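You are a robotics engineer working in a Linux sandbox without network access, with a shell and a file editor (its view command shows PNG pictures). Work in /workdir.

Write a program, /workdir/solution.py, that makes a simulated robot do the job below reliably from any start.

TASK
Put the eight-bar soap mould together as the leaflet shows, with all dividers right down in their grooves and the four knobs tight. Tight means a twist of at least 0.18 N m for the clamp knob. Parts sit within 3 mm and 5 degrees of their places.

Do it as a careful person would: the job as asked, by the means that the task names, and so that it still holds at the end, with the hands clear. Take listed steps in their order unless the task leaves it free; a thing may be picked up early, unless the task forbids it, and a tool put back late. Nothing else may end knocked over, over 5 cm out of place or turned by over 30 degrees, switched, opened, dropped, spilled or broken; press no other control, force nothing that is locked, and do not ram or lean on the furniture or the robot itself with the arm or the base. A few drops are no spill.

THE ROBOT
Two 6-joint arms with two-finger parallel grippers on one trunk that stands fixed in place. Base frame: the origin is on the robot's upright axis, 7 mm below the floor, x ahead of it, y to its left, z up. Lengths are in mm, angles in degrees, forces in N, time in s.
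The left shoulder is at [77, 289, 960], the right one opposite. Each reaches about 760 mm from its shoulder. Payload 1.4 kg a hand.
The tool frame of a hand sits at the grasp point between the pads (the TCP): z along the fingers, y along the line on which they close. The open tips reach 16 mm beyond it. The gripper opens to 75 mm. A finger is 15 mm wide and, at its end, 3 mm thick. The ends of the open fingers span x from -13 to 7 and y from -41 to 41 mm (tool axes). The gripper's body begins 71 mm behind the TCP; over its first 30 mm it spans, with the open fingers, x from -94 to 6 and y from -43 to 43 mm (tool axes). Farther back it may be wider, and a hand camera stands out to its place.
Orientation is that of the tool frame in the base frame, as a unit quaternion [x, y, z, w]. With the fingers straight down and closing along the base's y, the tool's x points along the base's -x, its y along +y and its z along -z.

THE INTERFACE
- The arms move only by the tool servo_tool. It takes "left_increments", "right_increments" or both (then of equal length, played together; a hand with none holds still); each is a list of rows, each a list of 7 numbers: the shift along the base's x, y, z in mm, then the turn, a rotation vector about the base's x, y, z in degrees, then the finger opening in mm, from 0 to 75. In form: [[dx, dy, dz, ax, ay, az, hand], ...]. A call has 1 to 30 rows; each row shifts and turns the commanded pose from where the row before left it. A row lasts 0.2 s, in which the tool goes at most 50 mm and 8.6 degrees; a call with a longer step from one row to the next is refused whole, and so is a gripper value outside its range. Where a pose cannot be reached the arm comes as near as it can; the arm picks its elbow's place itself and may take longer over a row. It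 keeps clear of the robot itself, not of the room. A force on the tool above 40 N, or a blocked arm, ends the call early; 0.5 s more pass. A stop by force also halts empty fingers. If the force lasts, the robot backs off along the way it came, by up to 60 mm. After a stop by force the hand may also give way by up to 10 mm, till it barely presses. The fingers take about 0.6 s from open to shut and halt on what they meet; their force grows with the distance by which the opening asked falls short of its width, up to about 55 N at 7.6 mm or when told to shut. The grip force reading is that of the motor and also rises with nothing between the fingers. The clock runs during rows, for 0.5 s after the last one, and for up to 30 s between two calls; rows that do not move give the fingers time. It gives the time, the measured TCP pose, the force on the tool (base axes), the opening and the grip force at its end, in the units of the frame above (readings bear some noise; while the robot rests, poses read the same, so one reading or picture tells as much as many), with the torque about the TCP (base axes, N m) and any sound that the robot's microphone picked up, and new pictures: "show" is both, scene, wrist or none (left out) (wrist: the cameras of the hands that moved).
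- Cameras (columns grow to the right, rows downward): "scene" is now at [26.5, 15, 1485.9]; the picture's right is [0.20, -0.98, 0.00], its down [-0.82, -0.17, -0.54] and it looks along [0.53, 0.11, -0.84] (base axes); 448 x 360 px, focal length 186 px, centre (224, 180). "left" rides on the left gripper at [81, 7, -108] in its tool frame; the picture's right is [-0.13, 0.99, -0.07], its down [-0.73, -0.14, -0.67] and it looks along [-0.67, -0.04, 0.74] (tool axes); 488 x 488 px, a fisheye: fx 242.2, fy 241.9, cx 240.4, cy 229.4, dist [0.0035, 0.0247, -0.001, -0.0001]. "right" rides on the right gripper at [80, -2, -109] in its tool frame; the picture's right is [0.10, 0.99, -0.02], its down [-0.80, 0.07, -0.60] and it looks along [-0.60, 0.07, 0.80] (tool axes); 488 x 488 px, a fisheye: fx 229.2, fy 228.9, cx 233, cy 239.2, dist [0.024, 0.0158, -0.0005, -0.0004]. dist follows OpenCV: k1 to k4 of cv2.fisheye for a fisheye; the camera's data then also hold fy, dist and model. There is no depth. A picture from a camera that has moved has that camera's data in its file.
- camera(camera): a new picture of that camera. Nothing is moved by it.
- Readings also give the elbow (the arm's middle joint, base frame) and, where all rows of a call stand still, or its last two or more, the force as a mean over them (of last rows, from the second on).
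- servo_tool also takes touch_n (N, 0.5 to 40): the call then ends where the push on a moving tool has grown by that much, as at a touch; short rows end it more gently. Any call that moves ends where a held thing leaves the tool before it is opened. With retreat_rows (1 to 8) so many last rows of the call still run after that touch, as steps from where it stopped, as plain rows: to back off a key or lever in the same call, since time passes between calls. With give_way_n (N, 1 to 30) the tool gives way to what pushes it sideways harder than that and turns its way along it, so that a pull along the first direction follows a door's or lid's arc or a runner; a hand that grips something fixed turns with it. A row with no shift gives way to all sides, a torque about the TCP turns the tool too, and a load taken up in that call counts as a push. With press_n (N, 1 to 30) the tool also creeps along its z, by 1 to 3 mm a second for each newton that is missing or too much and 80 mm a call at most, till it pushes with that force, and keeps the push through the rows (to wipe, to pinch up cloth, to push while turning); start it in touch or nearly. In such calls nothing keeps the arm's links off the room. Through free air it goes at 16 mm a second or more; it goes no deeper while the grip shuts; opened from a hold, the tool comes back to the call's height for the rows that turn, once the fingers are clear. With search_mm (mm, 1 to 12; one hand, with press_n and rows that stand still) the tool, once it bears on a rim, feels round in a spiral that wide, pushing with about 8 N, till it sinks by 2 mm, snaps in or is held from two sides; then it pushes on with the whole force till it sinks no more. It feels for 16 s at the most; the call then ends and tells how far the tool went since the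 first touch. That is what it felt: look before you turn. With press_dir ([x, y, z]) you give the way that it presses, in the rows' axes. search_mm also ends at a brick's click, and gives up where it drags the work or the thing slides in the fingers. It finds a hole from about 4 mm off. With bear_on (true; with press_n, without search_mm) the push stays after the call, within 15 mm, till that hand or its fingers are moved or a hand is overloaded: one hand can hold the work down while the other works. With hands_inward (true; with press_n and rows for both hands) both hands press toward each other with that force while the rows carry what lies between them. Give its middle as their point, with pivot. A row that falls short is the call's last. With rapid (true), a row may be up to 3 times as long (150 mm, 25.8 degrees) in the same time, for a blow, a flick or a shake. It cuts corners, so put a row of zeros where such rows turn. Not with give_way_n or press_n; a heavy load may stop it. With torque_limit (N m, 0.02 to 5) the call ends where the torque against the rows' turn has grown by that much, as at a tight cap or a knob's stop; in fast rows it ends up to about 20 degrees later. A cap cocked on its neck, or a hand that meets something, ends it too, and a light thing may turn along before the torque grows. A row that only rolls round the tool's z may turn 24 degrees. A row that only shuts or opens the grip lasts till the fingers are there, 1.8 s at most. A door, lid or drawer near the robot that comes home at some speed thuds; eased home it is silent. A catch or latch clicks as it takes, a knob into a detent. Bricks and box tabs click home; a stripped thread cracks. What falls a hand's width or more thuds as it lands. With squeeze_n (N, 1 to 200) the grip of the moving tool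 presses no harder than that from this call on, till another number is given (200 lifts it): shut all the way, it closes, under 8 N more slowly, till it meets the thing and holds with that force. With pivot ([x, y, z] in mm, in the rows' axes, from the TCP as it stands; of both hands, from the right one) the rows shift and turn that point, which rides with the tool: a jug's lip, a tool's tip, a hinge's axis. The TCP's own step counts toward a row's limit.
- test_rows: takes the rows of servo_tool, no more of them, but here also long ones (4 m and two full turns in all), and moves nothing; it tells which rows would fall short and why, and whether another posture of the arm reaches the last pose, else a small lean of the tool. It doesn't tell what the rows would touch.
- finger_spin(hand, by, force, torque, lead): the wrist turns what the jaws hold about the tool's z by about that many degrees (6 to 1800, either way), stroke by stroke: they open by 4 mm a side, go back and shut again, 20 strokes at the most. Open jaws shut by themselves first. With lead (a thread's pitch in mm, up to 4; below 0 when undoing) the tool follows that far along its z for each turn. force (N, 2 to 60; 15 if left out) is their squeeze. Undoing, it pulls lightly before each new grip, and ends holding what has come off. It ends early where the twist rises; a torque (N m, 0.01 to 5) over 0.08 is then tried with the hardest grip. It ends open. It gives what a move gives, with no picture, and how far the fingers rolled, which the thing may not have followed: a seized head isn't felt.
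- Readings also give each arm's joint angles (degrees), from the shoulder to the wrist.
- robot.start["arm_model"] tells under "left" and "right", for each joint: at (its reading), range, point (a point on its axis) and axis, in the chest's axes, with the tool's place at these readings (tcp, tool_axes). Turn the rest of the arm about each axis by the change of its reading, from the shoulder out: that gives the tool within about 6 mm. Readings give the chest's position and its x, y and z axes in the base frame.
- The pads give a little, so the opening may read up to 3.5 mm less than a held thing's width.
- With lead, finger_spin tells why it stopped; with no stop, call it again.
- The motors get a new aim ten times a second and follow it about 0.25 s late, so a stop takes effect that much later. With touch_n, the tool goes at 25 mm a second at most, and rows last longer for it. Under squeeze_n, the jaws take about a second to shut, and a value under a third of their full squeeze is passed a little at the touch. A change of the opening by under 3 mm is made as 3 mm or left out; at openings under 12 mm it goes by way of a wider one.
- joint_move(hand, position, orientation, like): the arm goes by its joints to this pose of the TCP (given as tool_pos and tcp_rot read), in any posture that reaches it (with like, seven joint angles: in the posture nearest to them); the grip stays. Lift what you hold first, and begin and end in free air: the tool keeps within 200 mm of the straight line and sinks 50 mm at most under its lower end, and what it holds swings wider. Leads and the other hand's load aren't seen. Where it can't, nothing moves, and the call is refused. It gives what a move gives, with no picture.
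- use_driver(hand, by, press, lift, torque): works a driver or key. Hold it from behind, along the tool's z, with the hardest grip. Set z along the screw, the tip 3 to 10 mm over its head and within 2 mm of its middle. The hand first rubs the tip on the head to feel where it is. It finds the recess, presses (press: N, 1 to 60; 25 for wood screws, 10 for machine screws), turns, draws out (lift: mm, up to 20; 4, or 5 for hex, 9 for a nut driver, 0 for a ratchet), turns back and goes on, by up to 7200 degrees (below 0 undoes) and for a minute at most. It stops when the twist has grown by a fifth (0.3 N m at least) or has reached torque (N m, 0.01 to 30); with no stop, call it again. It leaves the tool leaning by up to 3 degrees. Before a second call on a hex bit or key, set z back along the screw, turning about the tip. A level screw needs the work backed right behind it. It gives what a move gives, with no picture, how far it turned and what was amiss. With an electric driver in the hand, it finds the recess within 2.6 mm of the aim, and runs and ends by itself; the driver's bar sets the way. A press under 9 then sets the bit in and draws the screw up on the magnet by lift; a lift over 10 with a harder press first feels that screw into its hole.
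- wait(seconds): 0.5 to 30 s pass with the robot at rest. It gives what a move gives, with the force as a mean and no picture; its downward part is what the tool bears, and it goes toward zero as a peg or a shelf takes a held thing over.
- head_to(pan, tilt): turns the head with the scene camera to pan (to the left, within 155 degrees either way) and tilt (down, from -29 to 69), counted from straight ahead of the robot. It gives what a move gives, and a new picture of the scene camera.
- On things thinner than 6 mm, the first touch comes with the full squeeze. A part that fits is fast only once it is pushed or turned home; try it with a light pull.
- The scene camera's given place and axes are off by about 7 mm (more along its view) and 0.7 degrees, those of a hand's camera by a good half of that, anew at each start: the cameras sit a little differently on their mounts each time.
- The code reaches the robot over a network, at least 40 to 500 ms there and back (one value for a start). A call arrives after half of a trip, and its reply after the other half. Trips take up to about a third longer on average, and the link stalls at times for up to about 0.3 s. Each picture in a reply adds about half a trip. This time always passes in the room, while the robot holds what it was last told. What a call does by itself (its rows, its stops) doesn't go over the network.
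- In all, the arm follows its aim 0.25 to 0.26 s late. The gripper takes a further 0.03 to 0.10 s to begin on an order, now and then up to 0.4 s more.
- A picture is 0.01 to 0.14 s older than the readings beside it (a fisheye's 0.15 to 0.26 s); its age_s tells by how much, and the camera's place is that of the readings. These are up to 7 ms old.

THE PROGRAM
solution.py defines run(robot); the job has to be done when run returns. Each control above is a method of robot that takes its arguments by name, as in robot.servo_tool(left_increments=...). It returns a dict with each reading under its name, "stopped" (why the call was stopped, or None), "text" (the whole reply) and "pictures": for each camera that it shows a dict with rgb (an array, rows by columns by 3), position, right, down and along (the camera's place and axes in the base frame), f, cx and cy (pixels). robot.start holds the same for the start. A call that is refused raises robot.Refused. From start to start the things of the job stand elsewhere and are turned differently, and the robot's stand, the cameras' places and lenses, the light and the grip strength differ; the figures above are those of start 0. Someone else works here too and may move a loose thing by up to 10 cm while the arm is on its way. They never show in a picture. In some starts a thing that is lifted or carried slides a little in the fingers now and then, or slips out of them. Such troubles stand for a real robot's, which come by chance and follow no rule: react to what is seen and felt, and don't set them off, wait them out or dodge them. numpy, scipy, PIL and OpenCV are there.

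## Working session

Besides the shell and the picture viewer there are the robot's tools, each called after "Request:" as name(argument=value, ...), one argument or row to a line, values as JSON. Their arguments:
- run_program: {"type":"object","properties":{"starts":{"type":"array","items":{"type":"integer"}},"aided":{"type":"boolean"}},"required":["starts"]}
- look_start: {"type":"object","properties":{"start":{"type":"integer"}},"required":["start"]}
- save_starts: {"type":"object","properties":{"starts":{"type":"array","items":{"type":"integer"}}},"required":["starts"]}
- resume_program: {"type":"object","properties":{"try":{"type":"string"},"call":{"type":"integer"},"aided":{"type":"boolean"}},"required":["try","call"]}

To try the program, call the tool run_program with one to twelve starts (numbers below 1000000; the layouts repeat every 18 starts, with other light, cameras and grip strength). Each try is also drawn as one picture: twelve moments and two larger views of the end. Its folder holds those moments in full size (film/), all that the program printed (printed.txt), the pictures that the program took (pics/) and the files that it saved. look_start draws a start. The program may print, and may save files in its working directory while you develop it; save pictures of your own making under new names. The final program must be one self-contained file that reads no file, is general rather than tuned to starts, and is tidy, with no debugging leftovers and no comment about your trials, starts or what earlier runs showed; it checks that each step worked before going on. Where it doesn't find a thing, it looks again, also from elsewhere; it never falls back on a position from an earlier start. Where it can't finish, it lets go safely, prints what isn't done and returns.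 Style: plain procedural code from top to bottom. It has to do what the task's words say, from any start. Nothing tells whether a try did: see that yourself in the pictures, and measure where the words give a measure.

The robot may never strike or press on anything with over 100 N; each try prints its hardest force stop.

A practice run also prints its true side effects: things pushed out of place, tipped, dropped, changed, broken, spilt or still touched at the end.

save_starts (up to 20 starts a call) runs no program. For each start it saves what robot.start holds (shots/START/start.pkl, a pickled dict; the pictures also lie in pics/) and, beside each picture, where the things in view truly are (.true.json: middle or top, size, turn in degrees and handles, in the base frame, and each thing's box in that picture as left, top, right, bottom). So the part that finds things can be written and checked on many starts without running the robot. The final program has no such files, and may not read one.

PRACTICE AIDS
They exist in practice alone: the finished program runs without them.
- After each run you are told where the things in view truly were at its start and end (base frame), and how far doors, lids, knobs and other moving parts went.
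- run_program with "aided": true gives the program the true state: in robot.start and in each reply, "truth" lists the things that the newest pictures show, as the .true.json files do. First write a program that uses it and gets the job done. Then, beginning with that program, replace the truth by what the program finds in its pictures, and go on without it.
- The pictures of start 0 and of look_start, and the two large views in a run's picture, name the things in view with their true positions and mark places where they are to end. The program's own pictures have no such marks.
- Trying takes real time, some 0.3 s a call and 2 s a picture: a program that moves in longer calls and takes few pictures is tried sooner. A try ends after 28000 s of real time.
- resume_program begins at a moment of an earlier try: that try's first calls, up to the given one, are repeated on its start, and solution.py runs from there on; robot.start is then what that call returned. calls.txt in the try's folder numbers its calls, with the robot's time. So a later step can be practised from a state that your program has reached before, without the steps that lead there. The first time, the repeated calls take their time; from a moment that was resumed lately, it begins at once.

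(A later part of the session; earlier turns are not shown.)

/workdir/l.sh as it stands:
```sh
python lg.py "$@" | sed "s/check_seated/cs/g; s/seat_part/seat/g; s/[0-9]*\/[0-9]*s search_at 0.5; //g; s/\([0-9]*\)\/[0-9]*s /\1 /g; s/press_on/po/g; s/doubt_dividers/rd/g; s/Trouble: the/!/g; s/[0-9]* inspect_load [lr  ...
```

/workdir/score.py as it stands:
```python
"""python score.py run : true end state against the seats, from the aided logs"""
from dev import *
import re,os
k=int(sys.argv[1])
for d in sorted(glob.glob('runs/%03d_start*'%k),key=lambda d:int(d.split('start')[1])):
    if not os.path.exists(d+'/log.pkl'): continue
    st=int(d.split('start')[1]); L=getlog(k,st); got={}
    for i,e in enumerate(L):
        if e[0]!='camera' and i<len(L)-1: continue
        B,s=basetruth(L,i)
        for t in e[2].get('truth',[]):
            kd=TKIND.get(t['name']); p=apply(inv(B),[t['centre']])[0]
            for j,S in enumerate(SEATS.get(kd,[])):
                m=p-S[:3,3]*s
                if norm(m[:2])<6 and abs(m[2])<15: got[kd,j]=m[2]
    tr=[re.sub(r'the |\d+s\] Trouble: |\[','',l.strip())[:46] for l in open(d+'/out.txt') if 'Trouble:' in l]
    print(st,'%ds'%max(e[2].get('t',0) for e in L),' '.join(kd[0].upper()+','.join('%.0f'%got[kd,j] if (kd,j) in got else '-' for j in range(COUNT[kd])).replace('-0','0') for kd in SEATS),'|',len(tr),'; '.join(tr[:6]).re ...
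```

Request:
run_program(
  starts=[74,75,78,79,82,65,69,89,67,81,66,49],
  aided=true,
)

```text
start 74: the program ran to its end; ended at 2195 s after 977 calls; force stops 0; side effects: none; picture: runs/022_start74/film.png
truly, at the start (base frame, mm): mould base middle [338.0, 20.0, 781.0], turned -83.0 degrees; grooved side middle [329.0, 319.0, 768.0], turned -179.0 degrees; clamp bar middle [326.0, 448.0, 752.0], turned 86.0 degrees; grooved side middle [335.0, 268.0, 768.0], turned 179.0 degrees; clamp bar middle [338.0, 392.0, 752.0], turned 89.0 degrees; long divider middle [337.0, 351.0, 768.0], turned 179.0 degrees; end board middle [372.0, -184.0, 768.0], turned 106.0 degrees; end board middle [383.0, -224.0, 768.0], turned 106.0 degrees; cross divider middle [394.0, -264.0, 768.0], turned -164.0 degrees; cross divider middle [405.0, -303.0, 768.0], turned -164.0 degrees; cross divider middle [416.0, -343.0, 768.0], turned 29.0 degrees; clamp knob middle [246.0, -206.0, 755.0], turned 64.0 degrees; clamp knob middle [257.0, -276.0, 755.0], turned -148.0 degrees; clamp knob middle [287.0, -312.0, 755.0], turned 150.0 degrees; clamp knob middle [276.0, -417.0, 751.0], turned -70.0 degrees; short parts board middle [366.0, -270.0, 751.0], turned -74.0 degrees
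truly, at the end (base frame, mm): mould base middle [338.0, 19.0, 781.0], turned -82.0 degrees; grooved side middle [252.0, 8.0, 780.0], turned 98.0 degrees; clamp bar middle [353.0, -103.0, 806.0], turned 98.0 degrees; grooved side middle [423.0, 30.0, 780.0], turned 98.0 degrees; clamp bar middle [322.0, 140.0, 806.0], turned 97.0 degrees; long divider middle [338.0, 19.0, 779.0], turned 98.0 degrees; end board middle [352.0, -87.0, 780.0], turned 98.0 degrees; end board middle [324.0, 125.0, 780.0], turned -82.0 degrees; cross divider middle [345.0, -33.0, 780.0], turned -172.0 degrees; cross divider middle [331.0, 70.0, 779.0], turned -172.0 degrees; cross divider middle [338.0, 19.0, 779.0], turned 7.0 degrees; clamp knob middle [269.0, -114.0, 820.0], turned -33.0 degrees; clamp knob middle [439.0, -91.0, 820.0], turned -96.0 degrees; clamp knob middle [237.0, 129.0, 820.0], turned -44.0 degrees; clamp knob middle [407.0, 151.0, 820.0], turned -126.0 degrees; long parts board middle [337.0, 352.0, 751.0], turned -91.0 degrees
[977 2195s] real 3962 cpu 174

start 75: the program ran to its end; ended at 2674 s after 1000 calls; force stops 0; side effects: none; picture: runs/022_start75/film.png
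truly, at the start (base frame, mm): mould base middle [466.0, 141.0, 790.0], turned -82.0 degrees; grooved side middle [409.0, 399.0, 776.0], turned -172.0 degrees; clamp bar middle [360.0, 546.0, 758.0], turned 94.0 degrees; grooved side middle [414.0, 357.0, 776.0], turned -175.0 degrees; clamp bar middle [395.0, 494.0, 758.0], turned 96.0 degrees; long divider middle [399.0, 449.0, 776.0], turned -174.0 degrees; end board middle [505.0, -97.0, 776.0], turned 97.0 degrees; end board middle [514.0, -140.0, 776.0], turned 97.0 degrees; cross divider middle [518.0, -166.0, 776.0], turned -171.0 degrees; cross divider middle [525.0, -210.0, 776.0], turned -171.0 degrees; cross divider middle [532.0, -254.0, 776.0], turned -171.0 degrees; clamp knob middle [355.0, -111.0, 762.0], turned 176.0 degrees; clamp knob middle [391.0, -148.0, 762.0], turned -19.0 degrees; clamp knob middle [379.0, -221.0, 762.0], turned -34.0 degrees; clamp knob middle [401.0, -275.0, 762.0], turned -68.0 degrees; long parts board middle [399.0, 450.0, 757.0], turned -84.0 degrees
truly, at the end (base frame, mm): mould base middle [414.0, 123.0, 790.0], turned -93.0 degrees; grooved side middle [507.0, 117.0, 789.0], turned 86.0 degrees; clamp bar middle [422.0, 254.0, 817.0], turned 86.0 degrees; grooved side middle [321.0, 129.0, 789.0], turned -93.0 degrees; clamp bar middle [405.0, -9.0, 817.0], turned 86.0 degrees; long divider middle [414.0, 123.0, 788.0], turned 87.0 degrees; end board middle [421.0, 239.0, 789.0], turned -94.0 degrees; end board middle [407.0, 7.0, 789.0], turned 86.0 degrees; cross divider middle [414.0, 123.0, 789.0], turned 176.0 degrees; cross divider middle [411.0, 67.0, 788.0], turned 176.0 degrees; cross divider middle [417.0, 179.0, 788.0], turned 176.0 degrees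; clamp knob middle [313.0, -3.0, 832.0], turned 167.0 degrees; clamp knob middle [498.0, -14.0, 832.0], turned -56.0 degrees; clamp knob middle [514.0, 249.0, 832.0], turned 12.0 degrees; clamp knob middle [329.0, 260.0, 832.0], turned -144.0 degrees; long parts board middle [399.0, 451.0, 757.0], turned -84.0 degrees
[1000 2673s] real 4364 cpu 136

start 78: the program ran to its end; ended at 2228 s after 954 calls; force stops 0; side effects: none; picture: runs/022_start78/film.png
truly, at the start (base frame, mm): mould base middle [475.0, 10.0, 780.0], turned -98.0 degrees; grooved side middle [492.0, 264.0, 766.0], turned 172.0 degrees; clamp bar middle [510.0, 418.0, 747.0], turned 76.0 degrees; grooved side middle [494.0, 210.0, 766.0], turned 167.0 degrees; clamp bar middle [514.0, 357.0, 747.0], turned 82.0 degrees; long divider middle [499.0, 309.0, 765.0], turned 172.0 degrees; end board middle [447.0, -197.0, 766.0], turned 82.0 degrees; end board middle [440.0, -243.0, 766.0], turned 82.0 degrees; cross divider middle [434.0, -288.0, 765.0], turned 172.0 degrees; cross divider middle [416.0, -315.0, 765.0], turned 170.0 degrees; cross divider middle [412.0, -362.0, 765.0], turned 175.0 degrees; clamp knob middle [321.0, -190.0, 751.0], turned 20.0 degrees; clamp knob middle [298.0, -244.0, 751.0], turned -95.0 degrees; clamp knob middle [292.0, -313.0, 751.0], turned -96.0 degrees; clamp knob middle [263.0, -359.0, 751.0], turned -166.0 degrees; short parts board middle [403.0, -282.0, 746.0], turned -98.0 degrees
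truly, at the end (base frame, mm): mould base middle [430.0, 22.0, 780.0], turned -94.0 degrees; grooved side middle [525.0, 16.0, 778.0], turned 86.0 degrees; clamp bar middle [421.0, -112.0, 808.0], turned 86.0 degrees; grooved side middle [335.0, 28.0, 778.0], turned -94.0 degrees; clamp bar middle [440.0, 157.0, 808.0], turned 86.0 degrees; long divider middle [431.0, 23.0, 778.0], turned 86.0 degrees; end board middle [423.0, -97.0, 778.0], turned 86.0 degrees; end board middle [439.0, 141.0, 778.0], turned -94.0 degrees; cross divider middle [431.0, 22.0, 778.0], turned 177.0 degrees; cross divider middle [427.0, -35.0, 778.0], turned 176.0 degrees; cross divider middle [435.0, 79.0, 778.0], turned 177.0 degrees; clamp knob middle [516.0, -119.0, 822.0], turned 140.0 degrees; clamp knob middle [327.0, -106.0, 822.0], turned 143.0 degrees; clamp knob middle [345.0, 163.0, 822.0], turned 30.0 degrees; clamp knob middle [534.0, 151.0, 822.0], turned 114.0 degrees; short parts board middle [403.0, -282.0, 746.0], turned -98.0 degrees
[954 2228s] real 3786 cpu 144

start 79: the program ran to its end; ended at 377 s after 171 calls; force stops 0; side effects: none; picture: runs/022_start79/film.png
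truly, at the start (base frame, mm): mould base middle [377.0, 251.0, 791.0], turned -74.0 degrees; grooved side middle [297.0, 530.0, 778.0], turned 171.0 degrees; clamp bar middle [320.0, 662.0, 762.0], turned 79.0 degrees; grooved side middle [287.0, 496.0, 778.0], turned 169.0 degrees; clamp bar middle [311.0, 615.0, 762.0], turned 79.0 degrees; long divider middle [303.0, 576.0, 778.0], turned 169.0 degrees; end board middle [458.0, 91.0, 778.0], turned -75.0 degrees; end board middle [447.0, 38.0, 778.0], turned 115.0 degrees; cross divider middle [471.0, 7.0, 778.0], turned -167.0 degrees; cross divider middle [488.0, -35.0, 778.0], turned -163.0 degrees; cross divider middle [487.0, -95.0, 778.0], turned -168.0 degrees; clamp knob middle [353.0, 42.0, 766.0], turned -167.0 degrees; clamp knob middle [343.0, -24.0, 766.0], turned 137.0 degrees; clamp knob middle [371.0, -60.0, 766.0], turned 108.0 degrees; clamp knob middle [340.0, -149.0, 759.0], turned -62.0 degrees; long parts board middle [303.0, 577.0, 761.0], turned -101.0 degrees
truly, at the end (base frame, mm): mould base middle [377.0, 251.0, 791.0], turned -74.0 degrees; grooved side middle [297.0, 530.0, 778.0], turned 171.0 degrees; clamp bar middle [320.0, 662.0, 762.0], turned 79.0 degrees; grooved side middle [287.0, 496.0, 778.0], turned 169.0 degrees; clamp bar middle [311.0, 615.0, 762.0], turned 79.0 degrees; long divider middle [303.0, 576.0, 778.0], turned 169.0 degrees; end board middle [458.0, 91.0, 778.0], turned -75.0 degrees; end board middle [447.0, 38.0, 778.0], turned 115.0 degrees; cross divider middle [471.0, 7.0, 778.0], turned -167.0 degrees; cross divider middle [488.0, -35.0, 778.0], turned -163.0 degrees; cross divider middle [487.0, -95.0, 778.0], turned -168.0 degrees; clamp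 knob middle [353.0, 42.0, 766.0], turned -167.0 degrees; clamp knob middle [343.0, -24.0, 766.0], turned 137.0 degrees; clamp knob middle [371.0, -60.0, 766.0], turned 108.0 degrees; clamp knob middle [340.0, -149.0, 759.0], turned -62.0 degrees; long parts board middle [303.0, 577.0, 761.0], turned -101.0 degrees
[171 377s] Not done: 2 x side
[171 377s] real 423 cpu 92

start 82: the program ran to its end; ended at 2134 s after 947 calls; force stops 0; side effects: none; picture: runs/022_start82/film.png
truly, at the start (base frame, mm): mould base middle [393.0, 152.0, 796.0], turned -7.0 degrees; grooved side middle [436.0, 398.0, 781.0], turned -175.0 degrees; clamp bar middle [356.0, 550.0, 762.0], turned -94.0 degrees; grooved side middle [442.0, 349.0, 781.0], turned 2.0 degrees; clamp bar middle [447.0, 492.0, 762.0], turned 84.0 degrees; long divider middle [431.0, 425.0, 781.0], turned -175.0 degrees; end board middle [471.0, -45.0, 781.0], turned 94.0 degrees; end board middle [475.0, -91.0, 781.0], turned 94.0 degrees; cross divider middle [478.0, -138.0, 781.0], turned -176.0 degrees; cross divider middle [476.0, -172.0, 781.0], turned -175.0 degrees; cross divider middle [498.0, -231.0, 781.0], turned -11.0 degrees; clamp knob middle [348.0, -48.0, 767.0], turned 21.0 degrees; clamp knob middle [327.0, -106.0, 767.0], turned -145.0 degrees; clamp knob middle [333.0, -171.0, 767.0], turned -92.0 degrees; clamp knob middle [340.0, -255.0, 767.0], turned -29.0 degrees; long parts board middle [426.0, 446.0, 761.0], turned -90.0 degrees
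truly, at the end (base frame, mm): mould base middle [393.0, 152.0, 796.0], turned -7.0 degrees; grooved side middle [404.0, 249.0, 794.0], turned 173.0 degrees; clamp bar middle [529.0, 137.0, 824.0], turned 173.0 degrees; grooved side middle [380.0, 56.0, 794.0], turned -7.0 degrees; clamp bar middle [257.0, 170.0, 824.0], turned 173.0 degrees; long divider middle [392.0, 153.0, 794.0], turned 173.0 degrees; end board middle [273.0, 168.0, 794.0], turned -7.0 degrees; end board middle [512.0, 138.0, 794.0], turned 173.0 degrees; cross divider middle [334.0, 160.0, 794.0], turned -97.0 degrees; cross divider middle [392.0, 153.0, 794.0], turned -97.0 degrees; cross divider middle [450.0, 146.0, 794.0], turned 83.0 degrees; clamp knob middle [269.0, 265.0, 839.0], turned 12.0 degrees; clamp knob middle [541.0, 231.0, 839.0], turned -142.0 degrees; clamp knob middle [518.0, 40.0, 839.0], turned -10.0 degrees; clamp knob middle [245.0, 74.0, 839.0], turned 28.0 degrees; long parts board middle [426.0, 446.0, 761.0], turned -90.0 degrees
[947 2134s] real 3807 cpu 126

start 65: the program ran to its end; ended at 2546 s after 1007 calls; force stops 0; side effects: none; picture: runs/022_start65/film.png
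truly, at the start (base frame, mm): mould base middle [489.0, 99.0, 795.0], turned -95.0 degrees; grooved side middle [501.0, 359.0, 780.0], turned 172.0 degrees; clamp bar middle [507.0, 526.0, 761.0], turned 81.0 degrees; grooved side middle [463.0, 297.0, 780.0], turned 179.0 degrees; clamp bar middle [484.0, 442.0, 761.0], turned -99.0 degrees; long divider middle [492.0, 405.0, 779.0], turned 172.0 degrees; end board middle [459.0, -118.0, 780.0], turned 80.0 degrees; end board middle [457.0, -186.0, 780.0], turned 83.0 degrees; cross divider middle [443.0, -209.0, 779.0], turned 170.0 degrees; cross divider middle [435.0, -255.0, 779.0], turned 170.0 degrees; cross divider middle [427.0, -300.0, 779.0], turned 170.0 degrees; clamp knob middle [310.0, -74.0, 765.0], turned 150.0 degrees; clamp knob middle [324.0, -137.0, 765.0], turned 121.0 degrees; clamp knob middle [326.0, -204.0, 765.0], turned -180.0 degrees; clamp knob middle [286.0, -252.0, 765.0], turned -39.0 degrees; short parts board middle [411.0, -203.0, 760.0], turned -100.0 degrees
truly, at the end (base frame, mm): mould base middle [432.0, 92.0, 795.0], turned -103.0 degrees; grooved side middle [526.0, 71.0, 793.0], turned 77.0 degrees; clamp bar middle [402.0, -41.0, 822.0], turned 78.0 degrees; grooved side middle [338.0, 113.0, 793.0], turned -103.0 degrees; clamp bar middle [463.0, 226.0, 822.0], turned -102.0 degrees; long divider middle [433.0, 92.0, 792.0], turned 77.0 degrees; end board middle [406.0, -25.0, 793.0], turned 78.0 degrees; end board middle [459.0, 209.0, 793.0], turned -103.0 degrees; cross divider middle [420.0, 35.0, 793.0], turned 168.0 degrees; cross divider middle [433.0, 92.0, 793.0], turned 168.0 degrees; cross divider middle [445.0, 149.0, 792.0], turned -13.0 degrees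; clamp knob middle [369.0, 246.0, 837.0], turned -160.0 degrees; clamp knob middle [555.0, 204.0, 837.0], turned 114.0 degrees; clamp knob middle [309.0, -21.0, 837.0], turned 133.0 degrees; clamp knob middle [496.0, -62.0, 837.0], turned -130.0 degrees; long parts board middle [492.0, 406.0, 760.0], turned -98.0 degrees
[1007 2546s] real 4279 cpu 176

start 69: the program ran to its end; ended at 2467 s after 947 calls; force stops 0; side effects: none; picture: runs/022_start69/film.png
truly, at the start (base frame, mm): mould base middle [507.0, 205.0, 791.0], turned 173.0 degrees; grooved side middle [434.0, 531.0, 778.0], turned -174.0 degrees; clamp bar middle [388.0, 666.0, 761.0], turned -83.0 degrees; grooved side middle [449.0, 480.0, 778.0], turned -178.0 degrees; clamp bar middle [421.0, 601.0, 761.0], turned 96.0 degrees; long divider middle [445.0, 567.0, 777.0], turned -173.0 degrees; end board middle [581.0, 37.0, 778.0], turned 91.0 degrees; end board middle [577.0, -24.0, 778.0], turned 90.0 degrees; cross divider middle [582.0, -46.0, 777.0], turned -179.0 degrees; cross divider middle [565.0, -67.0, 777.0], turned -179.0 degrees; cross divider middle [583.0, -129.0, 777.0], turned -179.0 degrees; clamp knob middle [440.0, 47.0, 765.0], turned 20.0 degrees; clamp knob middle [438.0, -4.0, 765.0], turned 90.0 degrees; clamp knob middle [453.0, -69.0, 765.0], turned -65.0 degrees; clamp knob middle [441.0, -146.0, 765.0], turned 139.0 degrees; long parts board middle [445.0, 568.0, 760.0], turned -83.0 degrees
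truly, at the end (base frame, mm): mould base middle [459.0, 204.0, 791.0], turned -173.0 degrees; grooved side middle [447.0, 290.0, 789.0], turned -173.0 degrees; clamp bar middle [581.0, 220.0, 816.0], turned -172.0 degrees; grooved side middle [470.0, 119.0, 789.0], turned 7.0 degrees; clamp bar middle [337.0, 189.0, 816.0], turned 7.0 degrees; long divider middle [459.0, 205.0, 789.0], turned -173.0 degrees; end board middle [352.0, 192.0, 789.0], turned 8.0 degrees; end board middle [566.0, 219.0, 789.0], turned -173.0 degrees; cross divider middle [459.0, 205.0, 790.0], turned 97.0 degrees; cross divider middle [511.0, 212.0, 789.0], turned 98.0 degrees; cross divider middle [407.0, 199.0, 789.0], turned -82.0 degrees; clamp knob middle [326.0, 274.0, 829.0], turned -107.0 degrees; clamp knob middle [348.0, 103.0, 829.0], turned -89.0 degrees; clamp knob middle [569.0, 306.0, 829.0], turned -60.0 degrees; clamp knob middle [591.0, 135.0, 829.0], turned 115.0 degrees; long parts board middle [445.0, 567.0, 760.0], turned -83.0 degrees
[947 2466s] real 4317 cpu 130

start 89: the program ran to its end; ended at 2849 s after 1092 calls; force stops 0; side effects: none; picture: runs/022_start89/film.png
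truly, at the start (base frame, mm): mould base middle [540.0, 152.0, 781.0], turned -81.0 degrees; grooved side middle [455.0, 459.0, 769.0], turned -180.0 degrees; clamp bar middle [465.0, 591.0, 752.0], turned 90.0 degrees; grooved side middle [453.0, 415.0, 769.0], turned -179.0 degrees; clamp bar middle [477.0, 536.0, 752.0], turned 96.0 degrees; long divider middle [472.0, 490.0, 768.0], turned 179.0 degrees; end board middle [509.0, -51.0, 769.0], turned 105.0 degrees; end board middle [519.0, -90.0, 769.0], turned 105.0 degrees; cross divider middle [520.0, -115.0, 768.0], turned -164.0 degrees; cross divider middle [539.0, -168.0, 768.0], turned -165.0 degrees; cross divider middle [549.0, -207.0, 768.0], turned -165.0 degrees; clamp knob middle [374.0, -67.0, 756.0], turned -156.0 degrees; clamp knob middle [407.0, -154.0, 756.0], turned -52.0 degrees; clamp knob middle [423.0, -203.0, 756.0], turned -119.0 degrees; clamp knob middle [396.0, -223.0, 752.0], turned 169.0 degrees; short parts board middle [501.0, -135.0, 751.0], turned -75.0 degrees
truly, at the end (base frame, mm): mould base middle [479.0, 172.0, 781.0], turned -90.0 degrees; grooved side middle [563.0, 172.0, 780.0], turned 90.0 degrees; clamp bar middle [478.0, 53.0, 806.0], turned 90.0 degrees; grooved side middle [395.0, 172.0, 780.0], turned -90.0 degrees; clamp bar middle [478.0, 290.0, 806.0], turned 90.0 degrees; long divider middle [479.0, 172.0, 779.0], turned 90.0 degrees; end board middle [479.0, 277.0, 780.0], turned -90.0 degrees; end board middle [479.0, 68.0, 780.0], turned 90.0 degrees; cross divider middle [479.0, 223.0, 779.0], turned 0.0 degrees; cross divider middle [479.0, 122.0, 780.0], turned 180.0 degrees; cross divider middle [479.0, 172.0, 779.0], turned 0.0 degrees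; clamp knob middle [396.0, 53.0, 819.0], turned 56.0 degrees; clamp knob middle [562.0, 291.0, 819.0], turned 7.0 degrees; clamp knob middle [562.0, 53.0, 819.0], turned -96.0 degrees; clamp knob middle [396.0, 291.0, 819.0], turned -94.0 degrees; long parts board middle [465.0, 504.0, 751.0], turned -90.0 degrees
[1092 2849s] real 4863 cpu 188

start 67: the program ran to its end; ended at 2349 s after 1037 calls; force stops 0; side effects: none; picture: runs/022_start67/film.png
truly, at the start (base frame, mm): mould base middle [365.0, 227.0, 773.0], turned -70.0 degrees; grooved side middle [317.0, 477.0, 760.0], turned -162.0 degrees; clamp bar middle [226.0, 614.0, 741.0], turned 114.0 degrees; grooved side middle [331.0, 415.0, 760.0], turned -164.0 degrees; clamp bar middle [277.0, 539.0, 744.0], turned 105.0 degrees; long divider middle [302.0, 501.0, 760.0], turned -165.0 degrees; end board middle [434.0, 24.0, 760.0], turned 102.0 degrees; end board middle [426.0, -47.0, 760.0], turned 105.0 degrees; cross divider middle [444.0, -71.0, 760.0], turned -163.0 degrees; cross divider middle [447.0, -124.0, 760.0], turned -165.0 degrees; cross divider middle [458.0, -163.0, 760.0], turned -148.0 degrees; clamp knob middle [316.0, -39.0, 748.0], turned 110.0 degrees; clamp knob middle [319.0, -82.0, 748.0], turned -176.0 degrees; clamp knob middle [327.0, -131.0, 748.0], turned -126.0 degrees; clamp knob middle [283.0, -200.0, 740.0], turned 5.0 degrees; long parts board middle [302.0, 502.0, 743.0], turned -75.0 degrees
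truly, at the end (base frame, mm): mould base middle [364.0, 227.0, 773.0], turned -70.0 degrees; grooved side middle [285.0, 198.0, 772.0], turned -70.0 degrees; clamp bar middle [323.0, 338.0, 797.0], turned 110.0 degrees; grooved side middle [442.0, 257.0, 772.0], turned 110.0 degrees; clamp bar middle [406.0, 116.0, 797.0], turned 111.0 degrees; long divider middle [364.0, 227.0, 771.0], turned 111.0 degrees; end board middle [400.0, 130.0, 772.0], turned 110.0 degrees; end board middle [327.0, 324.0, 772.0], turned -70.0 degrees; cross divider middle [345.0, 275.0, 771.0], turned -160.0 degrees; cross divider middle [363.0, 227.0, 771.0], turned -160.0 degrees; cross divider middle [381.0, 180.0, 772.0], turned -160.0 degrees; clamp knob middle [482.0, 145.0, 810.0], turned 116.0 degrees; clamp knob middle [400.0, 367.0, 810.0], turned -100.0 degrees; clamp knob middle [327.0, 87.0, 810.0], turned 55.0 degrees; clamp knob middle [245.0, 309.0, 810.0], turned -22.0 degrees; long parts board middle [302.0, 502.0, 743.0], turned -75.0 degrees
[1037 2349s] real 4245 cpu 150

start 81: the program ran to its end; ended at 2505 s after 1107 calls; force stops 0; side effects: none; picture: runs/022_start81/film.png
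truly, at the start (base frame, mm): mould base middle [458.0, 121.0, 787.0], turned -178.0 degrees; grooved side middle [447.0, 370.0, 773.0], turned -176.0 degrees; clamp bar middle [424.0, 528.0, 756.0], turned 83.0 degrees; grooved side middle [462.0, 322.0, 773.0], turned -2.0 degrees; clamp bar middle [441.0, 456.0, 756.0], turned 94.0 degrees; long divider middle [444.0, 413.0, 773.0], turned -176.0 degrees; end board middle [516.0, -100.0, 773.0], turned 98.0 degrees; end board middle [522.0, -143.0, 773.0], turned 98.0 degrees; cross divider middle [528.0, -186.0, 773.0], turned -157.0 degrees; cross divider middle [535.0, -229.0, 773.0], turned -172.0 degrees; cross divider middle [541.0, -254.0, 773.0], turned -170.0 degrees; clamp knob middle [388.0, -134.0, 760.0], turned 146.0 degrees; clamp knob middle [404.0, -183.0, 760.0], turned -137.0 degrees; clamp knob middle [418.0, -225.0, 760.0], turned -145.0 degrees; clamp knob middle [402.0, -271.0, 760.0], turned -12.0 degrees; long parts board middle [444.0, 414.0, 755.0], turned -86.0 degrees
truly, at the end (base frame, mm): mould base middle [436.0, 132.0, 787.0], turned -177.0 degrees; grooved side middle [431.0, 222.0, 785.0], turned -177.0 degrees; clamp bar middle [563.0, 139.0, 813.0], turned 3.0 degrees; grooved side middle [441.0, 42.0, 785.0], turned 3.0 degrees; clamp bar middle [308.0, 124.0, 813.0], turned 3.0 degrees; long divider middle [436.0, 131.0, 785.0], turned -177.0 degrees; end board middle [324.0, 126.0, 785.0], turned 3.0 degrees; end board middle [549.0, 137.0, 785.0], turned -177.0 degrees; cross divider middle [436.0, 131.0, 785.0], turned -87.0 degrees; cross divider middle [382.0, 129.0, 785.0], turned -87.0 degrees; cross divider middle [491.0, 134.0, 785.0], turned 93.0 degrees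; clamp knob middle [312.0, 36.0, 827.0], turned 32.0 degrees; clamp knob middle [568.0, 49.0, 827.0], turned 134.0 degrees; clamp knob middle [303.0, 215.0, 827.0], turned 142.0 degrees; clamp knob middle [559.0, 228.0, 827.0], turned -39.0 degrees; long parts board middle [444.0, 414.0, 755.0], turned -86.0 degrees
[1107 2505s] real 4643 cpu 155

start 66: the program ran to its end; ended at 2394 s after 951 calls; force stops 0; side effects: none; picture: runs/022_start66/film.png
truly, at the start (base frame, mm): mould base middle [464.0, 158.0, 791.0], turned -89.0 degrees; grooved side middle [454.0, 408.0, 778.0], turned -177.0 degrees; clamp bar middle [455.0, 549.0, 762.0], turned 85.0 degrees; grooved side middle [456.0, 367.0, 778.0], turned -177.0 degrees; clamp bar middle [428.0, 483.0, 762.0], turned 92.0 degrees; long divider middle [452.0, 449.0, 778.0], turned -177.0 degrees; end board middle [456.0, -103.0, 778.0], turned 82.0 degrees; end board middle [450.0, -143.0, 778.0], turned 82.0 degrees; cross divider middle [440.0, -198.0, 778.0], turned 172.0 degrees; cross divider middle [438.0, -224.0, 778.0], turned 172.0 degrees; cross divider middle [449.0, -254.0, 778.0], turned -8.0 degrees; clamp knob middle [292.0, -32.0, 758.0], turned -25.0 degrees; clamp knob middle [292.0, -93.0, 758.0], turned -83.0 degrees; clamp knob middle [312.0, -145.0, 766.0], turned -136.0 degrees; clamp knob middle [275.0, -261.0, 759.0], turned 5.0 degrees; short parts board middle [416.0, -179.0, 761.0], turned -98.0 degrees
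truly, at the end (base frame, mm): mould base middle [415.0, 176.0, 791.0], turned -90.0 degrees; grooved side middle [500.0, 175.0, 790.0], turned 90.0 degrees; clamp bar middle [415.0, 55.0, 816.0], turned 90.0 degrees; grooved side middle [329.0, 175.0, 790.0], turned -90.0 degrees; clamp bar middle [415.0, 297.0, 816.0], turned 90.0 degrees; long divider middle [415.0, 176.0, 789.0], turned 90.0 degrees; end board middle [415.0, 282.0, 790.0], turned -90.0 degrees; end board middle [416.0, 69.0, 790.0], turned 90.0 degrees; cross divider middle [415.0, 124.0, 790.0], turned 180.0 degrees; cross divider middle [415.0, 175.0, 789.0], turned 180.0 degrees; cross divider middle [415.0, 227.0, 789.0], turned -180.0 degrees; clamp knob middle [330.0, 54.0, 829.0], turned 147.0 degrees; clamp knob middle [329.0, 296.0, 829.0], turned 122.0 degrees; clamp knob middle [499.0, 297.0, 829.0], turned -149.0 degrees; clamp knob middle [500.0, 55.0, 829.0], turned -51.0 degrees; long parts board middle [452.0, 450.0, 761.0], turned -87.0 degrees
[951 2394s] real 4286 cpu 133

start 49: the program ran to its end; ended at 2067 s after 903 calls; force stops 0; side effects: none; picture: runs/022_start49/film.png
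truly, at the start (base frame, mm): mould base middle [365.0, 227.0, 773.0], turned -70.0 degrees; grooved side middle [317.0, 477.0, 760.0], turned -162.0 degrees; clamp bar middle [226.0, 614.0, 741.0], turned 114.0 degrees; grooved side middle [331.0, 415.0, 760.0], turned -164.0 degrees; clamp bar middle [277.0, 539.0, 744.0], turned 105.0 degrees; long divider middle [302.0, 501.0, 760.0], turned -165.0 degrees; end board middle [434.0, 24.0, 760.0], turned 102.0 degrees; end board middle [426.0, -47.0, 760.0], turned 105.0 degrees; cross divider middle [444.0, -71.0, 760.0], turned -163.0 degrees; cross divider middle [447.0, -124.0, 760.0], turned -165.0 degrees; cross divider middle [458.0, -163.0, 760.0], turned -148.0 degrees; clamp knob middle [316.0, -39.0, 748.0], turned 110.0 degrees; clamp knob middle [319.0, -82.0, 748.0], turned -176.0 degrees; clamp knob middle [327.0, -131.0, 748.0], turned -126.0 degrees; clamp knob middle [283.0, -200.0, 740.0], turned 5.0 degrees; soap mould leaflet middle [630.0, 239.0, 865.0], turned -76.0 degrees
truly, at the end (base frame, mm): mould base middle [365.0, 227.0, 773.0], turned -70.0 degrees; grooved side middle [443.0, 255.0, 772.0], turned 110.0 degrees; clamp bar middle [324.0, 338.0, 797.0], turned 110.0 degrees; grooved side middle [286.0, 198.0, 772.0], turned -70.0 degrees; clamp bar middle [406.0, 116.0, 797.0], turned 110.0 degrees; long divider middle [365.0, 226.0, 771.0], turned 110.0 degrees; end board middle [400.0, 128.0, 772.0], turned 110.0 degrees; end board middle [329.0, 324.0, 772.0], turned -70.0 degrees; cross divider middle [347.0, 274.0, 771.0], turned -160.0 degrees; cross divider middle [382.0, 179.0, 772.0], turned -160.0 degrees; cross divider middle [365.0, 226.0, 771.0], turned -160.0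 degrees; clamp knob middle [483.0, 144.0, 810.0], turned 111.0 degrees; clamp knob middle [402.0, 366.0, 810.0], turned -108.0 degrees; clamp knob middle [327.0, 87.0, 810.0], turned -55.0 degrees; clamp knob middle [246.0, 309.0, 810.0], turned -43.0 degrees; long parts board middle [302.0, 502.0, 743.0], turned -75.0 degrees
[903 2067s] real 3929 cpu 123
```

```bash
cd /workdir && ./l.sh 022 79 | head -80
```

```text
; 0 survey; 4 learn_arm r; 38 ! base is not to be seen; 40 survey; 45 learn_arm r; 85 ! base is not to be seen; 87 survey; 91 learn_arm r; 124 ! base is not to be seen; 126 survey; 130 learn_arm r; 166 ! base is not to be seen; 168 Giving up: the kit was not found; 171 Not done: 2 x side; 171 Not done: 2 x end board; 171 Not done: 1 x L; 171 Not done: 3 x cross divider; 171 Not done: 2 x bar; 171 Not done: 4 x knob; 171 real 423 cpu 92
```

```bash
cd /workdir && python score.py 022 2>&1 | cut -c1-260; ls; ls runs 2>/dev/null | tail -3
```

```text
49 2066s S1,1 E1,1 L0 C0,0,1 B1,1 K1,1,1,1 | 0 
65 2545s S1,1 E1,1 L0 C0,1,1 B0,0 K0,0,0,0 | 2 637 knob gone; 729 knob gone
66 2393s S1,1 E1,1 L0 C0,0,1 B1,1 K1,1,1,1 | 0 
67 2349s S1,1 E1,1 L0 C0,0,1 B1,1 K1,1,1,1 | 3 248 X gone; 786 fingers did not get round knob 4; 809 fingers did not get round knob 4
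69 2466s S0,0 E0,0 L1 C1,2,1 B1,1 K1,1,1,1 | 0 
74 2195s S0,0 E0,0 L0 C0,0,1 B0,0 K1,1,1,1 | 1 92 side 2 slipped out of fingers
75 2673s S0,0 E0,0 L0 C0,1,0 B0,0 K1,1,1,1 | 1 455 bar 1 slipped out of fingers
78 2227s S0,0 E0,0 L1 C1,1,1 B1,1 K1,1,1,1 | 0 
79 376s S-,- E-,- L- C-,-,- B-,- K-,-,-,- | 4 38 base is not to be seen; 85 base is not to be seen; 124 base is not to be seen; 166 base is not to be seen
81 2505s S1,1 E1,1 L1 C1,1,1 B1,1 K1,1,1,1 | 4 411 X gone; 571 arm was stopped on its way; 575 arm was stopped on its way; 579 arm was stopped on its way
82 2133s S0,0 E0,0 L1 C1,1,1 B1,1 K1,1,1,1 | 1 448 fingers did not get round bar 2
89 2848s S1,1 E1,1 L0 C0,0,1 B1,1 K1,1,1,1 | 3 436 X gone; 811 fingers did not get round knob 2; 952 fingers did not get round knob 3
build.py
cal0.py
cal1.py
cal2.py
cal3.py
dev.py
devh.py
devtruth.py
e1.py
e2.py
ed.py
explib.py
feas.py
kin.py
l.sh
lg.py
mkres.py
pics
plan.py
runs
score.py
shots
solution.py
src
start0
t1.py
t_al.py
t_c.py
t_cmd.py
t_dab.py
t_dab2.py
t_dab3.py
t_db.py
t_det.py
t_edge.py
t_f2.py
t_fall.py
t_h.py
t_insp.py
t_k48.py
t_kb.py
t_kb2.py
t_kb3.py
t_kb4.py
t_kin.py
t_knob.py
t_lag.py
t_mem.py
t_mem2.py
t_plan.py
t_po.py
t_rc.py
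t_rc2.py
t_scene.py
t_tq.py
t_track.py
t_wr.py
t_x70.py
tmp
tools_view.py
x1.py
x2.py
x3.py
x4.py
x5.py
x6.py
022_start81
022_start82
022_start89
```

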